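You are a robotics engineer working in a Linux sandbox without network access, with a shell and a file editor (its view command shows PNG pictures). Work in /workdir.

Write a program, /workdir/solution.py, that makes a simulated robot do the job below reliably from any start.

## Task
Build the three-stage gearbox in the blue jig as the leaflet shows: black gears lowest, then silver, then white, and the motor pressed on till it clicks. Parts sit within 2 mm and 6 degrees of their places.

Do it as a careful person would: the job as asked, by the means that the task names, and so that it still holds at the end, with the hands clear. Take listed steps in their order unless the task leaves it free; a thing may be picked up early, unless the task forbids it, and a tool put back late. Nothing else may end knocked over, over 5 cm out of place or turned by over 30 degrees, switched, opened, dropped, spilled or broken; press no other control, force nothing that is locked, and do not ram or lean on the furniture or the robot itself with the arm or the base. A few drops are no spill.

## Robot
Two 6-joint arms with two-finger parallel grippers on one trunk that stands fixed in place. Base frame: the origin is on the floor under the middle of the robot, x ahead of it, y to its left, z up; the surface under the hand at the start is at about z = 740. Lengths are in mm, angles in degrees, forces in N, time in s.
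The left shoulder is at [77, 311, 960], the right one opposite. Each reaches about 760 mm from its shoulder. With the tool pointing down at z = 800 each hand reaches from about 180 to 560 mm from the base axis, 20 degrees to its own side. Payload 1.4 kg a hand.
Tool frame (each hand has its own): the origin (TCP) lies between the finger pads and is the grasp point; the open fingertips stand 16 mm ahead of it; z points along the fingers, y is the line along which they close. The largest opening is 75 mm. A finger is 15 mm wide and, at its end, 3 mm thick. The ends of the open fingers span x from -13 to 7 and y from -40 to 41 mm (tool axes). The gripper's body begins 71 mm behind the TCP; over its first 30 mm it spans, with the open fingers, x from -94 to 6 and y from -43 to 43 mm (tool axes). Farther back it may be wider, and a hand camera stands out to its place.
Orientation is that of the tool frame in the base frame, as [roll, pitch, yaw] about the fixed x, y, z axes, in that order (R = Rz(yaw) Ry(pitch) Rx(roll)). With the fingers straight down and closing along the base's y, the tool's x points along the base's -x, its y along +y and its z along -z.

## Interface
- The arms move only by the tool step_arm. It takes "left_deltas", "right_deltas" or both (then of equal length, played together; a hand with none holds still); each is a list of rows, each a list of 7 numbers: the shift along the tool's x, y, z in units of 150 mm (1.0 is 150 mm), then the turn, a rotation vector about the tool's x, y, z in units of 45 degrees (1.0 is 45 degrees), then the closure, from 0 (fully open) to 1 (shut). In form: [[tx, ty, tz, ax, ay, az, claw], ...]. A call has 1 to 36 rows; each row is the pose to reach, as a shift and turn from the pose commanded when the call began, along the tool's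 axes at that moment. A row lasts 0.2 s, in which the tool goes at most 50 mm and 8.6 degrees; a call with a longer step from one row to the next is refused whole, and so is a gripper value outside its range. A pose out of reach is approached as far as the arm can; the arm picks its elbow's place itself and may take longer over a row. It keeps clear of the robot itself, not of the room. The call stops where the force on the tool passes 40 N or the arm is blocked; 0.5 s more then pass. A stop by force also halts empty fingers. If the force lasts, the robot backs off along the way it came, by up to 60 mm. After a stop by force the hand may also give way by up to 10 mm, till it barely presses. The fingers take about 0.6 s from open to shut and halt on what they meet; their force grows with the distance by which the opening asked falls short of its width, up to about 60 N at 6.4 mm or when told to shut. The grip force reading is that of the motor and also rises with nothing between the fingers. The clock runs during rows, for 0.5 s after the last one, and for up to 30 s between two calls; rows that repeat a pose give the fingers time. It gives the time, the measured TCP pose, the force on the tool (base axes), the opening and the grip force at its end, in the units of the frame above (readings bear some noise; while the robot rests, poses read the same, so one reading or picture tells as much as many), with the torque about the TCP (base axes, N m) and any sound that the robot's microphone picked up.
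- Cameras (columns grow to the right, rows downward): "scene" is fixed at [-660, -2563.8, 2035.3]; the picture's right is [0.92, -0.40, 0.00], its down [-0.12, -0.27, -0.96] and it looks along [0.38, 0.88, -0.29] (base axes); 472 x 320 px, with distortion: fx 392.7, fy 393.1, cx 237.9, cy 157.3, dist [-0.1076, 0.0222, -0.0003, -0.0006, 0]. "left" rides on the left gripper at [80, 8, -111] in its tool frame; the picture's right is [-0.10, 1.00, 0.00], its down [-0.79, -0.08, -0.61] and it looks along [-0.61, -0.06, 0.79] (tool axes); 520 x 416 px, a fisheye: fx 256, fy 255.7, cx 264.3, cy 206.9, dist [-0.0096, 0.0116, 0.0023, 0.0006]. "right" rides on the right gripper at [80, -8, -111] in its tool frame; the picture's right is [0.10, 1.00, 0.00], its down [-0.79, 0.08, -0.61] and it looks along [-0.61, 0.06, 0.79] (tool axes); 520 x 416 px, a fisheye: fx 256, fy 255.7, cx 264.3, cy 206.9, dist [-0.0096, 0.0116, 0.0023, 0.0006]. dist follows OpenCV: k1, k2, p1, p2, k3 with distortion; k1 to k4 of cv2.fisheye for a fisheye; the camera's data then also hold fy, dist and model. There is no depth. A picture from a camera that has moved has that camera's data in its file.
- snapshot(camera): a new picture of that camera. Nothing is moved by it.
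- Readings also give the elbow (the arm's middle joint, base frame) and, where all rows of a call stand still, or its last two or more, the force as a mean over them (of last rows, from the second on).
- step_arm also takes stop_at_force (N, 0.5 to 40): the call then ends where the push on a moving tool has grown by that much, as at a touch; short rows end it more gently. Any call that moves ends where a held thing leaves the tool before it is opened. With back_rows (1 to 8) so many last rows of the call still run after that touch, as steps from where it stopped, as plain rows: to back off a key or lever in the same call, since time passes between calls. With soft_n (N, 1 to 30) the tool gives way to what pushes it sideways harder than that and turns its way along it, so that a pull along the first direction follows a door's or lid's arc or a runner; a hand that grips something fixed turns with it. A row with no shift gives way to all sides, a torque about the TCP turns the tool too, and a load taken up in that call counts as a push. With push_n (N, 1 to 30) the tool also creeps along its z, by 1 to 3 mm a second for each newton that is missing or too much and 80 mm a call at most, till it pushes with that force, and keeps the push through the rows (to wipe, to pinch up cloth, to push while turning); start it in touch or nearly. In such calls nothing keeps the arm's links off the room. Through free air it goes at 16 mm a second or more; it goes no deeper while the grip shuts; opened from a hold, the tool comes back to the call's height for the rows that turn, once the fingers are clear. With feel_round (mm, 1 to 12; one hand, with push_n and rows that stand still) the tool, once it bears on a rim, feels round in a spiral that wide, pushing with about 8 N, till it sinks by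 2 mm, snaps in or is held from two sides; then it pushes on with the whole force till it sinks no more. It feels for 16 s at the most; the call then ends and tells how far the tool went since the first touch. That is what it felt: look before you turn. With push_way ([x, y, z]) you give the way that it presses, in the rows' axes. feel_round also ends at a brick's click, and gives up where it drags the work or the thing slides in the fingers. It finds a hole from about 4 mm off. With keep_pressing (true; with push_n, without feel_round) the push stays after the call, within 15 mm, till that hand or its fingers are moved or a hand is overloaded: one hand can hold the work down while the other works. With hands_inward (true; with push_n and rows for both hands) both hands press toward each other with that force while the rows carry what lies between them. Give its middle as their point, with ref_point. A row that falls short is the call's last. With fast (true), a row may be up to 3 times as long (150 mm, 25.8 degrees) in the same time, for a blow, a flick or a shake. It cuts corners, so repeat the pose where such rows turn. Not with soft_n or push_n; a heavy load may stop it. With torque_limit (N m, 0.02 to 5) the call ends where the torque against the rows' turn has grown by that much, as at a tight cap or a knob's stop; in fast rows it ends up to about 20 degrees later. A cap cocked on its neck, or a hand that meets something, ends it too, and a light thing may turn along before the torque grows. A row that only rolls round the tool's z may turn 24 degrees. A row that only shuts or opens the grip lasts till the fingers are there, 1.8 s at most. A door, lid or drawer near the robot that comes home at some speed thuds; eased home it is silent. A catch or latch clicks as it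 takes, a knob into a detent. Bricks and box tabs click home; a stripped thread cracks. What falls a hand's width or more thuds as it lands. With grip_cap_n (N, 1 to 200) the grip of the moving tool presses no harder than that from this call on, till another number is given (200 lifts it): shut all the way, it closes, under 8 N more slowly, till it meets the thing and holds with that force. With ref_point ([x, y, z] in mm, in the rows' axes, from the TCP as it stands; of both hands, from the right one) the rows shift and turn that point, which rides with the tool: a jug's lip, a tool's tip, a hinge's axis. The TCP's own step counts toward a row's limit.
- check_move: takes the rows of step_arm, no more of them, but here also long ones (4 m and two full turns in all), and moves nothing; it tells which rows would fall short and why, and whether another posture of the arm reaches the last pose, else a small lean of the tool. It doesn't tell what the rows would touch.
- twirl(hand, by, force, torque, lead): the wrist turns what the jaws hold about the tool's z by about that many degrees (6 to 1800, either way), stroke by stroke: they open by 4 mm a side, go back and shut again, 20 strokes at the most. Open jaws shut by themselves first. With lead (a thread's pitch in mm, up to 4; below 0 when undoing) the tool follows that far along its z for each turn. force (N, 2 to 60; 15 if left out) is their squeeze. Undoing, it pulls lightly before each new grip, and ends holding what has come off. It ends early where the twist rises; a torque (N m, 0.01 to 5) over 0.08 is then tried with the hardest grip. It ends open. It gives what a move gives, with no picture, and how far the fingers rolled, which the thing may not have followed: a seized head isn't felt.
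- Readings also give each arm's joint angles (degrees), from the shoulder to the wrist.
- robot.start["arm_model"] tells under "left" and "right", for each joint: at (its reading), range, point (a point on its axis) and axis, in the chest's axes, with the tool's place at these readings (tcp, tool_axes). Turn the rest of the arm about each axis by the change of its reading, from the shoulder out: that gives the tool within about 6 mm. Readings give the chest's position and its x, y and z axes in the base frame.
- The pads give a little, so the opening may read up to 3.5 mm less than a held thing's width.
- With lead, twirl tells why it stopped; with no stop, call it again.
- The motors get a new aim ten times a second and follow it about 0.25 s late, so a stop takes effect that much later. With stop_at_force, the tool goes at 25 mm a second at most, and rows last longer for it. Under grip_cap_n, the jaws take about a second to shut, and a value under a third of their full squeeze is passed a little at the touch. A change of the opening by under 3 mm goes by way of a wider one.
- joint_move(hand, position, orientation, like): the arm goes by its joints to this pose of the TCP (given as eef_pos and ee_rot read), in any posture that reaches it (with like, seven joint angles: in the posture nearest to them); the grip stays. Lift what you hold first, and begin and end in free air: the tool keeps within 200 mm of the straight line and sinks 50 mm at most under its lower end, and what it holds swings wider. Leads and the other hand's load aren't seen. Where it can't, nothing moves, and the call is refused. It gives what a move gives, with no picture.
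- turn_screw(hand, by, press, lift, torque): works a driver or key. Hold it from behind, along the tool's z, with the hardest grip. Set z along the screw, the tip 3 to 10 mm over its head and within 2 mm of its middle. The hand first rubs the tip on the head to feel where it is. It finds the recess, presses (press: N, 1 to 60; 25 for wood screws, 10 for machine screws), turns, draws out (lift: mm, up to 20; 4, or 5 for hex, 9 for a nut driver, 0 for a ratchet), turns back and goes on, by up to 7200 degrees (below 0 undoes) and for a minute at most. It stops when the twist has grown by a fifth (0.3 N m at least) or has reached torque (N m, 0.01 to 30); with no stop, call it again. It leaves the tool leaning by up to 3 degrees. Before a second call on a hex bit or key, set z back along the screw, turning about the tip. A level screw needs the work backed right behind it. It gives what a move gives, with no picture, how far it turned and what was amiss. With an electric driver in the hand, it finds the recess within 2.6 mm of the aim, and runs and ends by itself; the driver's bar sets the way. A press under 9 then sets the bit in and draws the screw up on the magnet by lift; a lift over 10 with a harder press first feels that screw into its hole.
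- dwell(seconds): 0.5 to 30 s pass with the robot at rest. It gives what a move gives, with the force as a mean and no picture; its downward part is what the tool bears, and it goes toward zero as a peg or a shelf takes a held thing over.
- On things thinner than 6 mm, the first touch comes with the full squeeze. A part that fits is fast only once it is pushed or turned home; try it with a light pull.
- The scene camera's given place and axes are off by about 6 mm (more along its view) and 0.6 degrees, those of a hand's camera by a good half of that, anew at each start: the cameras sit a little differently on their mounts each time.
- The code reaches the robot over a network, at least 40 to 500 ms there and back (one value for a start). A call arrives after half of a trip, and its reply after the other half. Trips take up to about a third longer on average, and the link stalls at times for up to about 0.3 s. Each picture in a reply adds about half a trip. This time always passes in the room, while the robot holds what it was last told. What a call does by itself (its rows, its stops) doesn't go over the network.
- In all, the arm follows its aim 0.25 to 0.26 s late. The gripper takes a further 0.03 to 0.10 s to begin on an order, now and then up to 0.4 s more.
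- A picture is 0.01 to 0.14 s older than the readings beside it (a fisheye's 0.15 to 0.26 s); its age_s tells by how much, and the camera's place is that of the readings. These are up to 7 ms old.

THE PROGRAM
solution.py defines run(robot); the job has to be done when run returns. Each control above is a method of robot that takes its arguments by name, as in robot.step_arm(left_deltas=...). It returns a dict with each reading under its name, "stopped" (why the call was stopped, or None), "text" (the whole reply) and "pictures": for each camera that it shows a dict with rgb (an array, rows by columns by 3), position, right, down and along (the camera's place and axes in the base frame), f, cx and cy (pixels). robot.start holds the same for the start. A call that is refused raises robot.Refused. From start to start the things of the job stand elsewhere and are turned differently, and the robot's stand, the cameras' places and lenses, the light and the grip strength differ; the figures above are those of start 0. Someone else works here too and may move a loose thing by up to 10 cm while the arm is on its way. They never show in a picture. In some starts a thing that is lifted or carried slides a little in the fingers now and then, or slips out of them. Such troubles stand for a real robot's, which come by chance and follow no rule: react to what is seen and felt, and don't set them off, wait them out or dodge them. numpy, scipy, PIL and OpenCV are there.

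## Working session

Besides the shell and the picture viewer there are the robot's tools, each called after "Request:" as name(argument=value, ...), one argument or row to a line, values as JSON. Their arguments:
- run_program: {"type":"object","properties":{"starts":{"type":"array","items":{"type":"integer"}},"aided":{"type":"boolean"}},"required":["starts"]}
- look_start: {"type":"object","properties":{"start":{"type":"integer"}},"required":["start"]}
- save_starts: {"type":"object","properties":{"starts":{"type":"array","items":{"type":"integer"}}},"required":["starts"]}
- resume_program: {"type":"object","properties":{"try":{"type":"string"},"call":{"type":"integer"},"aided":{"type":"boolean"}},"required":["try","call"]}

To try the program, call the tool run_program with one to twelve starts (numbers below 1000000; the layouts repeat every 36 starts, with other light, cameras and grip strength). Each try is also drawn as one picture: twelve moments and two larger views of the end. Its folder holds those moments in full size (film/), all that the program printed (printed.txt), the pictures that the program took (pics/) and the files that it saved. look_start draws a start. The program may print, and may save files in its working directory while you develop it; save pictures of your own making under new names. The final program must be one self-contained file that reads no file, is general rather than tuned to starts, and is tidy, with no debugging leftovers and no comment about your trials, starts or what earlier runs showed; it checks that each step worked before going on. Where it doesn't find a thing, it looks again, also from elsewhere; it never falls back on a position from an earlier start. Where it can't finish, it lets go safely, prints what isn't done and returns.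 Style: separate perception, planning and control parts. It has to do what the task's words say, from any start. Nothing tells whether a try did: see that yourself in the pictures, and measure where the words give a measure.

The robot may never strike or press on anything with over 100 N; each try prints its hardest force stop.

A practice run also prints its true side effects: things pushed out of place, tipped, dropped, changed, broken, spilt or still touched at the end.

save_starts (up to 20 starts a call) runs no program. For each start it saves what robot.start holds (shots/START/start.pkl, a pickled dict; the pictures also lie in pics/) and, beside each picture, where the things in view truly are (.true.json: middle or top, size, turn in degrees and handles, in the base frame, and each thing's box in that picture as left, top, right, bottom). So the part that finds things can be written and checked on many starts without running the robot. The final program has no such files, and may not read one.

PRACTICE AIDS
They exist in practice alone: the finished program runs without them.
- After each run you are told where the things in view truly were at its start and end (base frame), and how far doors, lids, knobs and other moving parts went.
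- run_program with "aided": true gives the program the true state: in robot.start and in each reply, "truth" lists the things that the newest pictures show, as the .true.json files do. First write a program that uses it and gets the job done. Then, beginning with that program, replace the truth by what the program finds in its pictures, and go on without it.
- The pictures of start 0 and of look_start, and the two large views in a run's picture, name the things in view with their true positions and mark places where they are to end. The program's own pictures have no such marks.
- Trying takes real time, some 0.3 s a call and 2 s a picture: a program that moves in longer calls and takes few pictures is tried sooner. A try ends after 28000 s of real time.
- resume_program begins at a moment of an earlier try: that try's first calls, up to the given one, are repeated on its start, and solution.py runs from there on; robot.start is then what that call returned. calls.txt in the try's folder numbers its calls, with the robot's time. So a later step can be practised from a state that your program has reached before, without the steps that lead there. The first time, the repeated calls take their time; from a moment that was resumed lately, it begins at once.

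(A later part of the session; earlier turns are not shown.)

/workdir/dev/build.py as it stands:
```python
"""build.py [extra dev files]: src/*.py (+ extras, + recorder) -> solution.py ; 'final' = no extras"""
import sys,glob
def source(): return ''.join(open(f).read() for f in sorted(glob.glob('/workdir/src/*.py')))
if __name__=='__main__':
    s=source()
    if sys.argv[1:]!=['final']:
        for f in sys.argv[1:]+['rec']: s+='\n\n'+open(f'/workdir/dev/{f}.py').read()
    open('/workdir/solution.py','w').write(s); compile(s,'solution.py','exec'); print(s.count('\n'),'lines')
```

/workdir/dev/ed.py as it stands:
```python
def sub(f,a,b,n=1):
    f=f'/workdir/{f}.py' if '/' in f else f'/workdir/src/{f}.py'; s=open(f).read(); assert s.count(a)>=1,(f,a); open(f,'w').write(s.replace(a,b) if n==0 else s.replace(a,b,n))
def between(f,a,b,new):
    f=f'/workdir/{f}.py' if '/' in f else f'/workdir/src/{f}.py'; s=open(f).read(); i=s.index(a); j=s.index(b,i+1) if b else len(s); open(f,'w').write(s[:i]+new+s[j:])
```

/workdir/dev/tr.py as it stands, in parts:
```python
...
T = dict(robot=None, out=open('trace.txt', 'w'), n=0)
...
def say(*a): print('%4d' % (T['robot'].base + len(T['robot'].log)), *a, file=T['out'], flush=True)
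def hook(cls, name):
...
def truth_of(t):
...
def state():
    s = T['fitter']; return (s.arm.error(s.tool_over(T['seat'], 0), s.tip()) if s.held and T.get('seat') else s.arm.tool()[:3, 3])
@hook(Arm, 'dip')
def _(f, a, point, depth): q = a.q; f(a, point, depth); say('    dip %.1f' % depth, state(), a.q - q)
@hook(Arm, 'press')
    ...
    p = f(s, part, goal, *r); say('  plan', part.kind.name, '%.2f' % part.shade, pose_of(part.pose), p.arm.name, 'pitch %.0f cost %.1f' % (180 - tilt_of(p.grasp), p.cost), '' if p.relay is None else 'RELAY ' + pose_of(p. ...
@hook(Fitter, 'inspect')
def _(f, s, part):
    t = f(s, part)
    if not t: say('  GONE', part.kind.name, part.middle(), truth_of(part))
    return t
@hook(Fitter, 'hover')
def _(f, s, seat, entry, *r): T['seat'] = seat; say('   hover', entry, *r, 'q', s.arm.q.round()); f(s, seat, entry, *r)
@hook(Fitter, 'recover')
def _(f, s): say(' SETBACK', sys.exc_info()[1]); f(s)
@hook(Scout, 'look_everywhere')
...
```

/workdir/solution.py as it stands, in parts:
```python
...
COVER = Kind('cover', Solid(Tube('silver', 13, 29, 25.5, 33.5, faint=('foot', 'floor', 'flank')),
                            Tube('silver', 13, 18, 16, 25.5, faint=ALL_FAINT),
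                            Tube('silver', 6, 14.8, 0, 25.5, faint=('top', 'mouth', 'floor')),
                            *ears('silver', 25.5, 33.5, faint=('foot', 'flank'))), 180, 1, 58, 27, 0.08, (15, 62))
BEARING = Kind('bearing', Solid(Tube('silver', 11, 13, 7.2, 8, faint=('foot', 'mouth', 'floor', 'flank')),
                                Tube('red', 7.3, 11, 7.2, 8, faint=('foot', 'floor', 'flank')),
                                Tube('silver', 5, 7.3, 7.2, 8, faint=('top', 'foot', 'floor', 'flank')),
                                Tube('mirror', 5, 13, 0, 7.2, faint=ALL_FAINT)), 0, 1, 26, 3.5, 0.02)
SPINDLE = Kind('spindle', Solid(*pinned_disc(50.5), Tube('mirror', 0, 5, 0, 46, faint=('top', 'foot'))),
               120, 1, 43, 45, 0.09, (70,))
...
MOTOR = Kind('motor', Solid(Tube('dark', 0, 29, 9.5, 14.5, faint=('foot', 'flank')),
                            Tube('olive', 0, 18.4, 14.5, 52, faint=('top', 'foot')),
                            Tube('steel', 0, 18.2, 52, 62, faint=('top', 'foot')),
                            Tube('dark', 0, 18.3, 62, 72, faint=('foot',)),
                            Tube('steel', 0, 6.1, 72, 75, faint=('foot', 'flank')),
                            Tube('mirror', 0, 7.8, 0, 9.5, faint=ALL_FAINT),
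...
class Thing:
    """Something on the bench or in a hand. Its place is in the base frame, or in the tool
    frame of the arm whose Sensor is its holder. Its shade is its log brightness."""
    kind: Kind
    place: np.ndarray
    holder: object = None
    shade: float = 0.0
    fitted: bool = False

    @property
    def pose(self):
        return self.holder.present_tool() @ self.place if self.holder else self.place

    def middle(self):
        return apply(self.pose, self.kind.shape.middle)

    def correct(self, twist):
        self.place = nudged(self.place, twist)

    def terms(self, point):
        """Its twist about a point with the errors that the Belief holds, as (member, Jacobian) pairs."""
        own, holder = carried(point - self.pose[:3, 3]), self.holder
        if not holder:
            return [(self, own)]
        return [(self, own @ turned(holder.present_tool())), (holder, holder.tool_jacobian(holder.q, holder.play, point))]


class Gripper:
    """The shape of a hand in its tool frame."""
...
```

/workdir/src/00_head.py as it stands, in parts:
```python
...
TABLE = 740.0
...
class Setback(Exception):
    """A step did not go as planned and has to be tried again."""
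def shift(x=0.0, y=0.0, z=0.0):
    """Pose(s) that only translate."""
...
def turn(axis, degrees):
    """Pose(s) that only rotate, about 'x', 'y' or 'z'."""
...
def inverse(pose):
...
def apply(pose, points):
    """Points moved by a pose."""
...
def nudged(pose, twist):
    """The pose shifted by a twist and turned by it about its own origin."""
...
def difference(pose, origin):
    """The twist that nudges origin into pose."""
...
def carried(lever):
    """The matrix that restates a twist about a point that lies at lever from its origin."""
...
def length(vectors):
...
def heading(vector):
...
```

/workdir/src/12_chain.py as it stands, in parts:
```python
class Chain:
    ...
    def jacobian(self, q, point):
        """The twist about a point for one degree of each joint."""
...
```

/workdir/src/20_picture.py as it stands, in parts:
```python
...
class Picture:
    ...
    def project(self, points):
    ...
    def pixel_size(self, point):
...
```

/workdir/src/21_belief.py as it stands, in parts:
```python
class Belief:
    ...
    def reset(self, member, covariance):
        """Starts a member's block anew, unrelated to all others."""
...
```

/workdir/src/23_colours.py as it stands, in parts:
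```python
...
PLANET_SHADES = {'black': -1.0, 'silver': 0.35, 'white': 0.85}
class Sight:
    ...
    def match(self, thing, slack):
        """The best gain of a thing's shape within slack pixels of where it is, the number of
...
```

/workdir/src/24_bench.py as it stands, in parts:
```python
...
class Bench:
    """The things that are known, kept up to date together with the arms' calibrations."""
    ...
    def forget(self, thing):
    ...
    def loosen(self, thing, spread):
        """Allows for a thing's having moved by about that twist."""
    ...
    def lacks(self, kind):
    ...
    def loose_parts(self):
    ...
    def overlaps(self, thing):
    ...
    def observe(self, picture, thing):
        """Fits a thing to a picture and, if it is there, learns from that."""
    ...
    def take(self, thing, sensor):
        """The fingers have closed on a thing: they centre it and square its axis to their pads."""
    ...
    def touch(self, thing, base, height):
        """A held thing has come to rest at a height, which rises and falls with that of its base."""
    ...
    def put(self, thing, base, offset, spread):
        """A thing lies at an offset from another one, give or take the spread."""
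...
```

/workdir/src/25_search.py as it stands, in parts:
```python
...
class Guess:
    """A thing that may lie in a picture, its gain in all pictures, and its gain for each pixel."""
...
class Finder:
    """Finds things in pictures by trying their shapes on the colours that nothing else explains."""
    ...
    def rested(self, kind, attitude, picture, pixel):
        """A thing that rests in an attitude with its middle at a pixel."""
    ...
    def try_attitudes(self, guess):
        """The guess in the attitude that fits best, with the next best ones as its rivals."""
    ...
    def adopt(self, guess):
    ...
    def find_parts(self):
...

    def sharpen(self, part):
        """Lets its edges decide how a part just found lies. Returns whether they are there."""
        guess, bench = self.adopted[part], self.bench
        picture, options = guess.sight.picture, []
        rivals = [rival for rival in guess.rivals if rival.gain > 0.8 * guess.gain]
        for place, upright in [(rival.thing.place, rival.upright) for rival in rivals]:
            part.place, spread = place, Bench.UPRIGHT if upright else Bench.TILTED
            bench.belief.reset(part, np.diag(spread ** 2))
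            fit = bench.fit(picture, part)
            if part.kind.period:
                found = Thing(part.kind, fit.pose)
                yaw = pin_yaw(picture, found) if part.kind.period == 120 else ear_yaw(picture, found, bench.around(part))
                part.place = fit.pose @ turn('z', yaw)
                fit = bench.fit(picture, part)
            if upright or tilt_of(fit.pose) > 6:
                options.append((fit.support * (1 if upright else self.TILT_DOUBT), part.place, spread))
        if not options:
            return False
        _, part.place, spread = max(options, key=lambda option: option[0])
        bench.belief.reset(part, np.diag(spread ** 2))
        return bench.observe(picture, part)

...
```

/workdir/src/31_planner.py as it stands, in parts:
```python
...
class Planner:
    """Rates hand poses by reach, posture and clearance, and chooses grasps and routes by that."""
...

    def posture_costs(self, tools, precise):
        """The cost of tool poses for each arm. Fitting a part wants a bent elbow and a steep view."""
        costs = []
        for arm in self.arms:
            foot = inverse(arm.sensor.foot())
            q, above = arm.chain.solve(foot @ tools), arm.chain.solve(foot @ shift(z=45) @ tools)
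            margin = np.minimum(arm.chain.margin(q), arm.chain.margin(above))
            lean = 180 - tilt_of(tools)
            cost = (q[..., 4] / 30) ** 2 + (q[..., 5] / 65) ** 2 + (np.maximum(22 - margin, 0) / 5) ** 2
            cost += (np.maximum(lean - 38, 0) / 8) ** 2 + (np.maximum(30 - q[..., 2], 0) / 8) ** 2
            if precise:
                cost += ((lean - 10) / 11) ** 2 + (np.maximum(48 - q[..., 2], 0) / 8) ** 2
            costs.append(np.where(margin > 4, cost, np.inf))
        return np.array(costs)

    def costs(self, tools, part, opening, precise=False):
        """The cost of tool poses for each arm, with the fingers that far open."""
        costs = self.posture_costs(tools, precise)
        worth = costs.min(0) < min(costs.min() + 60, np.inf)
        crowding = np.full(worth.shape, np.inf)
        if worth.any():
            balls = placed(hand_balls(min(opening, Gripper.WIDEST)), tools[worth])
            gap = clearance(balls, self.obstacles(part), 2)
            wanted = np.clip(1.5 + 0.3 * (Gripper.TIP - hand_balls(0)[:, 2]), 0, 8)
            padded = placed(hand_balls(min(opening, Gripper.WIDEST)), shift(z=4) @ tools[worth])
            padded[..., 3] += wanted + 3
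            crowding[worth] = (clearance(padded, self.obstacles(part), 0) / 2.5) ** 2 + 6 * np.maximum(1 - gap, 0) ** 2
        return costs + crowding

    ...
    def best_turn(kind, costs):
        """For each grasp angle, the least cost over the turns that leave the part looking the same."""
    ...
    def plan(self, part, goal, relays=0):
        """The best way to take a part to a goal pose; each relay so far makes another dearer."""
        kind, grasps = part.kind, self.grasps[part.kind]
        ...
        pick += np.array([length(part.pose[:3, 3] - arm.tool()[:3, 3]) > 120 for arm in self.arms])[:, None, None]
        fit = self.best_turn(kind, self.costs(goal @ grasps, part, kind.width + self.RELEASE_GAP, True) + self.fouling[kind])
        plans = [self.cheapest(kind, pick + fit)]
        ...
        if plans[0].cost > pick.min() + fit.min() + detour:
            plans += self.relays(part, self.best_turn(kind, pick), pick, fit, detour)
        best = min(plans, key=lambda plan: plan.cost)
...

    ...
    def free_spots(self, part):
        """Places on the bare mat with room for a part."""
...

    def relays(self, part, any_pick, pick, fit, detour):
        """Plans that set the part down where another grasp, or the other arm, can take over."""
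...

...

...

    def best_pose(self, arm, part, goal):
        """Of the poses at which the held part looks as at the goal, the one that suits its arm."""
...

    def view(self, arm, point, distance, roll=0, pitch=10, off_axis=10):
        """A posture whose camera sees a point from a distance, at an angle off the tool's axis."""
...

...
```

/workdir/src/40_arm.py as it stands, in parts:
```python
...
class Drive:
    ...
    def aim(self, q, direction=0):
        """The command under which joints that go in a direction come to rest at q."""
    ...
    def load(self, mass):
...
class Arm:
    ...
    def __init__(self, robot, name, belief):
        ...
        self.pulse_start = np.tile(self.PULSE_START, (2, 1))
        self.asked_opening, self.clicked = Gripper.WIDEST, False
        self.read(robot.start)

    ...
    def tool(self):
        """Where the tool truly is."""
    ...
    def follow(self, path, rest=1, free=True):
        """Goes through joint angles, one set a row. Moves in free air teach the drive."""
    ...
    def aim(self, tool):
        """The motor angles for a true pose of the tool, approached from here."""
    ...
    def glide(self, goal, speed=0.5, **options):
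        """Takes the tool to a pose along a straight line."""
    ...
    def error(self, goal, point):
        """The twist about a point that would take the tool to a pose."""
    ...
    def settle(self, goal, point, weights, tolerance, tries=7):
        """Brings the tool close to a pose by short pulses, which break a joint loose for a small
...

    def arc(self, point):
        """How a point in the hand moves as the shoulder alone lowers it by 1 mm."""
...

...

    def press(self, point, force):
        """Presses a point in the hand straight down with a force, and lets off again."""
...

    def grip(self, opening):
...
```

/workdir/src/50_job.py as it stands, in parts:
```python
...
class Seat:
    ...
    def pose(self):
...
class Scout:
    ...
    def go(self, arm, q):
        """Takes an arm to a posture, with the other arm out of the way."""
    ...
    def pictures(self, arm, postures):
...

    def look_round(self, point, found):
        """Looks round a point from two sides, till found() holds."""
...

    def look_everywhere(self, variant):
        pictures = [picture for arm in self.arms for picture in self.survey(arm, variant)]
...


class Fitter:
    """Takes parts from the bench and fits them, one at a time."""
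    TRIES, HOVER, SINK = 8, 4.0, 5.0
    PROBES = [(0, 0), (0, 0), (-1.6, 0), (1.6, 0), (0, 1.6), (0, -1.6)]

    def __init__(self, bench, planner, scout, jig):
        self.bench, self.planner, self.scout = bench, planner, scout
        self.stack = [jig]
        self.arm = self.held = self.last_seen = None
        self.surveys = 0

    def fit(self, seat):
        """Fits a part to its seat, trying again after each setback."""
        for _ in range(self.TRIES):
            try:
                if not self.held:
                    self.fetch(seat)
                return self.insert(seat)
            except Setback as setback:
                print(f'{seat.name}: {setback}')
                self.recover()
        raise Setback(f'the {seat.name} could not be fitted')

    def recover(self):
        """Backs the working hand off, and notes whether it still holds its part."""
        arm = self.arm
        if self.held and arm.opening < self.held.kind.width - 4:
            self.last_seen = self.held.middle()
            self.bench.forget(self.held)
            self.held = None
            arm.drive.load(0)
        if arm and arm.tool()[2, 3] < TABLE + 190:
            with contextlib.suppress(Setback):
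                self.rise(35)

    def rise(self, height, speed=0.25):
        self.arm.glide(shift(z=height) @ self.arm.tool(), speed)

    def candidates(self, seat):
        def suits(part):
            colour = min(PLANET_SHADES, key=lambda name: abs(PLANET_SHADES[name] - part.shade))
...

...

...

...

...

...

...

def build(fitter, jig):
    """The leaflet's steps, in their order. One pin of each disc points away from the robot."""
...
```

```bash
cd /workdir; python3 - <<'EOF'
import sys; sys.path.insert(0,'/workdir/dev')
from ed import *
between('40_arm','    def arc(','    def press(','''    def poise(self, goal, point, height, weights, tolerance, tries):
        """Brings a point in the hand onto the arc along which the shoulder alone would lower the
        tool to a pose, about that height above it. Returns how far off the arc it stays."""
        arc = self.chain.jacobian(self.q, point)[:, 1]
        arc = arc / arc[2]
        start = nudged(goal, carried(goal[:3, 3] - point) @ arc * height)
        if length(self.error(start, point)[:3]) > 5:
            point = apply(start @ inverse(self.tool()), point)
            self.glide(start, 0.15)
        across = np.eye(6) - np.outer(arc * (1, 1, 0, 1, 1, 1), np.eye(6)[2])
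        return self.settle(start, point, np.diag(weights) @ across, tolerance, tries)

    def dip(self, point, depth, free=False):
        """Lowers a point in the hand by the shoulder alone. Friction holds the other joints, so
        the path is known far better than that of a move of all of them."""
        wanted = self.q + np.eye(6)[1] * depth / -self.chain.jacobian(self.q, point)[2, 1]
        step = wanted - self.q + np.eye(6)[1] * self.dip_lack
        self.follow([self.q + step * share for share in (.3, .6, .85, 1)], free=False)
        if free:
            self.dip_lack += np.clip(0.6 * (wanted - self.q)[1], -0.1, 0.3)

''')
sub('40_arm',"        self.asked_opening, self.clicked = Gripper.WIDEST, False","        self.dip_lack, self.asked_opening, self.clicked = 0.2, Gripper.WIDEST, False")
sub('11_things',"    fitted: bool = False","    inspected: bool = False\n    fitted: bool = False")
sub('25_search','''    def sharpen(''','''    def find_near(self, kind, point):
        """Adds the thing of a kind that lies close to a point, and returns it, if there is one."""
        sight, picture = self.sights[0], self.sights[0].picture
        thing = self.rested(kind, np.eye(4), picture, picture.project(point))
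        pixel = sight.match(thing, int(18 / picture.pixel_size(point)))[2]
        guess = self.try_attitudes(Guess(self.rested(kind, np.eye(4), picture, pixel), sight))
        if guess.density > self.LEAST_DENSITY and not self.bench.overlaps(guess.thing):
            part = self.adopt(guess)
            if self.sharpen(part):
                return part
            self.bench.forget(part)
        return None

    def sharpen(''')
sub('31_planner',"self.relays(part, self.best_turn(kind, pick), pick, fit, detour)","self.relays(part, pick, fit, detour)")
sub('31_planner',"def relays(self, part, any_pick, pick,","def relays(self, part, pick,")
between('31_planner','    def best_pose(','    def view(','''    def best_pose(self, arm, part, poses, precise):
        """Of some poses for a held part, the one that suits its arm best."""
        costs = self.costs(poses @ inverse(part.place), part, part.kind.width + self.RELEASE_GAP, precise, arm)
        if not costs.min() < self.OUT_OF_QUESTION:
            raise Setback(f'the {part.kind.name} lies badly in the hand')
        return poses[costs.argmin()]

    def spare_pose(self, arm, part):
        """A place on the mat where a held part can be set down."""
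        poses = shift(*self.free_spots(part).T, TABLE + 3)[:, None] @ turn('z', self.ANGLES[::2])
        poses = poses.reshape(-1, 4, 4)
        poses = poses[self.posture_costs(poses @ inverse(part.place), False, arm)[0].argsort()[:200]]
        return shift(z=-3) @ self.best_pose(arm, part, poses, False)

''')
sub('31_planner','''    def posture_costs(self, tools, precise):
        """The cost of tool poses for each arm. Fitting a part wants a bent elbow and a steep view."""
        costs = []
        for arm in self.arms:''','''    def posture_costs(self, tools, precise, only=None):
        """The cost of tool poses for each arm. Fitting a part wants a bent elbow and a steep view."""
        costs = []
        for arm in [only] if only else self.arms:''')
sub('31_planner','''opening, precise=False):
        """The cost of tool poses for each arm, with the fingers that far open."""
        costs = self.posture_costs(tools, precise)''','''opening, precise=False, only=None):
        """The cost of tool poses for each arm, with the fingers that far open."""
        costs = self.posture_costs(tools, precise, only)''')
sub('31_planner',"self.costs(goal @ grasps, part, kind.width + self.RELEASE_GAP, True)","self.costs(shift(z=3) @ goal @ grasps, part, kind.width + self.RELEASE_GAP, True)")

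between('50_job','class Fitter:','def build(','''class Fitter:
    """Takes parts from the bench and fits them, one at a time."""
    TRIES, HOVER, SINK = 10, 4.0, 5.0
    PROBES = [(0, 0), (0, 0), (-1.6, 0), (1.6, 0), (0, 1.6), (0, -1.6)]

    def __init__(self, bench, planner, scout, jig):
        self.bench, self.planner, self.scout = bench, planner, scout
        self.stack = [jig]
        self.arm = self.part = None
        self.surveys = 0

    @property
    def holding(self):
        return bool(self.part and self.part.holder)

    def fit(self, seat):
        """Fits a part to its seat, trying again after each setback."""
        setbacks, self.part = 0, None
        for _ in range(self.TRIES):
            try:
                if setbacks:
                    self.recover(regrip=setbacks > 1)
                if not self.holding:
                    setbacks = 0
                    self.fetch(seat)
                return self.insert(seat)
            except Setback as setback:
                print(f'{seat.name}: {setback}')
                setbacks += 1
        raise Setback(f'the {seat.name} could not be fitted')

    def recover(self, regrip):
        """Backs the working hand off. A part that it does not hold is looked for anew."""
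        arm, part = self.arm, self.part
        if not part:
            return
        arm.grip(arm.asked_opening)
        if self.holding and arm.opening < part.kind.width - 4:
            self.let_go(0)
        if arm.tool()[2, 3] < TABLE + 190:
            self.rise(35)
        if self.holding and regrip:
            self.set_down(self.planner.spare_pose(arm, part))
        elif not self.holding:
            self.part = None
            self.bench.forget(part)
            self.scout.look_round(part.middle(), part.kind)

    def rise(self, height, speed=0.25):
        self.arm.glide(shift(z=height) @ self.arm.tool(), speed)

    def candidates(self, seat):
        """The loose parts that may suit a seat. A gear's colour is sure only from close by."""
        def suits(part):
            doubts = {colour: abs(shade - part.shade) for colour, shade in PLANET_SHADES.items()}
            return not seat.colour or doubts[seat.colour] <= (min(doubts.values()) if part.inspected else 0.75)
        return [part for part in self.bench.loose_parts() if part.kind is seat.kind and suits(part)]

    def choose(self, seat):
        """The loose part for a seat; if none is known, it is looked for."""
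        if not self.candidates(seat):
            self.surveys += 1
            self.scout.look_everywhere(self.surveys)
        if not self.candidates(seat):
            raise Setback('it is not to be found')
        shade = PLANET_SHADES.get(seat.colour)
        return min(self.candidates(seat), key=lambda part: length(part.middle() - seat.pose[:3, 3]) +
                   (3000 * max(abs(part.shade - shade), 0.2) if seat.colour else 0))

    def fetch(self, seat):
        """Ends with the part for a seat in a hand, gripped in a way that suits the seat."""
        relays, looked = 0, False
        for _ in range(12):
            if self.part not in self.candidates(seat):
                self.part = None
                self.part, looked = self.choose(seat), False
            part = self.part
            plan = self.planner.plan(part, seat.pose, relays)
            above = shift(z=max(42, part.kind.shape.height - part.kind.grip_height + 22)) @ part.pose @ plan.grasp
            way = difference(above, plan.arm.tool())
            self.arm = plan.arm
            self.arm.asked_opening = min(part.kind.width + Planner.PICK_GAP, Gripper.WIDEST)
            if not looked or length(way[:3]) > 12 or length(way[3:]) > 12:
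                self.scout.go(self.arm, self.arm.aim(above))
            if not looked or length(way[:3]) > 60:
                self.inspect()
                looked = True
                continue
            self.pick(plan.grasp)
            if plan.relay is None:
                return
            self.set_down(plan.relay)
            relays, looked = relays + 1, False
        raise Setback('it could not be taken')

    def inspect(self):
        """Finds the part anew from close by. If it has gone, it is looked for nearby."""
        part, self.part = self.part, None
        self.bench.forget(part)
        self.part = Finder(self.bench, [self.arm.picture()]).find_near(part.kind, part.middle())
        if self.part:
            self.part.inspected = True
        else:
            self.scout.look_round(part.middle(), part.kind)

    def pick(self, grasp):
        arm, part, kind = self.arm, self.part, self.part.kind
        weights = (1, 1, .1, .25, .25, .15)
        arm.poise(part.pose @ grasp, apply(arm.tool(), (0, 0, 10)), 10, weights, 2.5, 1)
        if not self.bench.observe(arm.picture(), part):
            raise Setback('it is not under the hand')
        for _ in range(4):
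            arm.poise(part.pose @ grasp, apply(arm.tool(), (0, 0, 10)), 10, weights, 0.9, 4)
            arm.dip(arm.tool()[:3, 3], (arm.tool() - part.pose @ grasp)[2, 3], free=True)
            if -1.8 < (arm.tool() - part.pose @ grasp)[2, 3] < 1.3:
                break
        arm.grip(kind.width - 6.5)
        if not -3.5 < arm.opening - kind.width < 2:
            arm.grip(kind.width + Planner.PICK_GAP)
            raise Setback('the fingers did not close on it')
        self.bench.take(part, arm.sensor)
        arm.drive.load(kind.mass)
        self.rise(45 if kind is SPINDLE else 30)

    def let_go(self, gap):
        part = self.part
        part.place, part.holder = part.pose, None
        self.arm.drive.load(0)
        self.arm.grip(part.kind.width + gap)

    def set_down(self, pose):
        """Stands the held part on the mat."""
        arm, part = self.arm, self.part
        self.scout.go(arm, arm.aim(shift(z=25) @ pose @ inverse(part.place)))
        self.check_grip(arm.picture())
        arm.poise(pose @ inverse(part.place), part.pose[:3, 3], self.HOVER + 1, (.2, .2, .15, .8, .8, .1), 0.9, 4)
        arm.dip(part.pose[:3, 3], part.pose[2, 3] - TABLE + self.SINK - 2)
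        self.let_go(Planner.PICK_GAP)
        part.place = shift(*part.pose[:2, 3], TABLE) @ turn('z', heading(part.pose[:3, 0]))
        self.bench.belief.reset(part, np.diag(Bench.UPRIGHT ** 2))
        self.rise(part.kind.shape.height - part.kind.grip_height + 20)

    def check_grip(self, picture):
        """Finds the held part in a picture; it may have slid in the fingers."""
        if not self.bench.observe(picture, self.part):
            self.bench.loosen(self.part, [4, .2, 4, .5, 8, .5])
            if not self.bench.observe(picture, self.part):
                raise Setback('it is not seen in the hand')

    def look_at_stack(self):
        picture = self.arm.picture()
        housing = [thing for thing in self.stack[1:] if thing.kind.period == 180]
        discs = [thing for thing in self.stack if thing.kind.period == 120]
        for thing in self.stack[:1] + housing[-1:] + discs[-1:]:
            self.bench.observe(picture, thing)
        return picture

    def insert(self, seat):
        arm, part = self.arm, self.part
        alike = turn('z', np.arange(0, 360, part.kind.period or 10))
        raised = shift(z=5) @ seat.pose
        part.place = part.place @ inverse(self.planner.best_pose(arm, part, raised @ alike, True)) @ raised
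        top = max(apply(thing.pose, thing.kind.shape.rims)[:, 2].max() for thing in self.stack)
        self.scout.go(arm, arm.aim(self.tool_over(seat, top - seat.pose[2, 3] + 12)))
        self.check_grip(self.look_at_stack())
        for entry in seat.entries:
            self.enter(seat, entry)
        arm.glide(self.tool_over(seat, -1), 0.06, free=False)
        if self.height(seat) > 2:
            arm.press(self.tip(), 8)
        if part.kind is MOTOR:
            self.click_on(seat)
        self.let_go(Planner.RELEASE_GAP)
        self.bench.put(part, seat.base, seat.offset, seat.play)
        self.stack.append(part)
        self.rise(part.kind.shape.height - part.kind.grip_height + 22)
        self.check_seat(part, seat)
        return part

    def tool_over(self, seat, height, aside=(0, 0)):
        """The tool's pose that holds the part at a height over its seat."""
        return shift(*aside, height) @ seat.pose @ inverse(self.part.place)

    def height(self, seat):
        return self.part.pose[2, 3] - seat.pose[2, 3]

    def tip(self):
        """The middle of the held part's face that meets the stack."""
        return apply(self.part.pose, (0, 0, {COVER: 25, MOTOR: 5}.get(self.part.kind, 0)))

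    def hover(self, seat, entry, aside):
        """Brings the held part onto the shoulder's arc through an entry."""
        kind = self.part.kind
        tilt = 0.15 + kind.shape.radius / 150
        weights = 1, 1, .15, tilt, tilt, {0: .02, 120: .3, 180: .6}[kind.period]
        if entry == seat.entries[0]:
            self.arm.poise(self.tool_over(seat, entry, aside), self.tip(), self.HOVER, weights, 0.8, 3)
            self.check_grip(self.look_at_stack())
        self.arm.poise(self.tool_over(seat, entry, aside), self.tip(), self.HOVER, weights, 0.45, 6)

    def enter(self, seat, entry):
        """Lowers the held part past an entry. If it stays on top, it is tried a little aside."""
        arm = self.arm
        outward = turn('z', heading(self.tip() - arm.chain.base))[:2, :2]
        fingertips = apply(self.tool_over(seat, 0), (7, 0, Gripper.TIP))[2] - seat.pose[2, 3]
        inside = max(entry - 2.5, entry - fingertips + 1 if self.part.kind is BEARING else 0)
        for probe in self.PROBES:
            self.hover(seat, entry, outward @ probe)
            arm.dip(self.tip(), self.height(seat) - entry + self.SINK)
            if self.height(seat) > inside:
                arm.press(self.tip(), 5)
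            if self.height(seat) < inside:
                return
            self.bench.touch(self.part, seat.base, seat.pose[2, 3] + entry - 0.4)
            self.bench.loosen(seat.base, [.3, .3, 0, 0, 0, 1.5 * (seat.base.kind.period == 120)])
            self.rise(7, 0.1)
        raise Setback('it does not go in')

    def click_on(self, seat):
        self.arm.clicked = False
        for force in (12, 20, 30, 38):
            self.arm.press(self.tip(), force)
            if self.arm.clicked:
                return

    def check_seat(self, part, seat):
        picture = self.look_at_stack()
        fit = self.bench.fit(picture, part, [0, 0, 3, 3, 3, 0])


''')
between('50_job','    def look_round(','    def look_everywhere','''    def look_round(self, point, kind):
        """Looks round a point from up to three sides, till no part of a kind is lacking."""
        arm = min(self.arms, key=lambda arm: length(point - arm.chain.base) - 60 * (length(point - arm.tool()[:3, 3]) < 200))
        point = np.r_[point[:2], TABLE]
        for picture in self.pictures(arm, (self.planner.view(arm, point, 290, roll, 5, 5) for roll in (0, 60, -60))):
            Finder(self.bench, [picture]).find_parts()
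            if not self.bench.lacks(kind):
                return

''')
sub('dev/tr',"if s.held and","if s.holding and")
sub('dev/tr',"def _(f, a, point, depth): q = a.q; f(a, point, depth); say('    dip %.1f' % depth, state(), a.q - q)","def _(f, a, point, depth, **k): q = a.q; z = a.tool()[2, 3]; f(a, point, depth, **k); say('    dip %.1f -> %.1f' % (depth, z - a.tool()[2, 3]), '' if k else state(), 'lack %.2f' % a.dip_lack)")
between('dev/tr',"@hook(Fitter, 'inspect')","@hook(Fitter, 'hover')","""@hook(Fitter, 'inspect')
def _(f, s):
    part = s.part; f(s)
    if not s.part: say('  GONE', part.kind.name, part.middle(), truth_of(part))
""")
sub('dev/tr',"def _(f, s): say(' SETBACK', sys.exc_info()[1]); f(s)","def _(f, s, **k): say(' RECOVER', k, s.holding); f(s, **k)\n_print = print\ndef print(*a, **k):\n    if 'file' not in k and T['robot']: say(' PRINT', *a)\n    _print(*a, **k)")
EOF
python3 dev/build.py tr
```

```text
2159 lines
```

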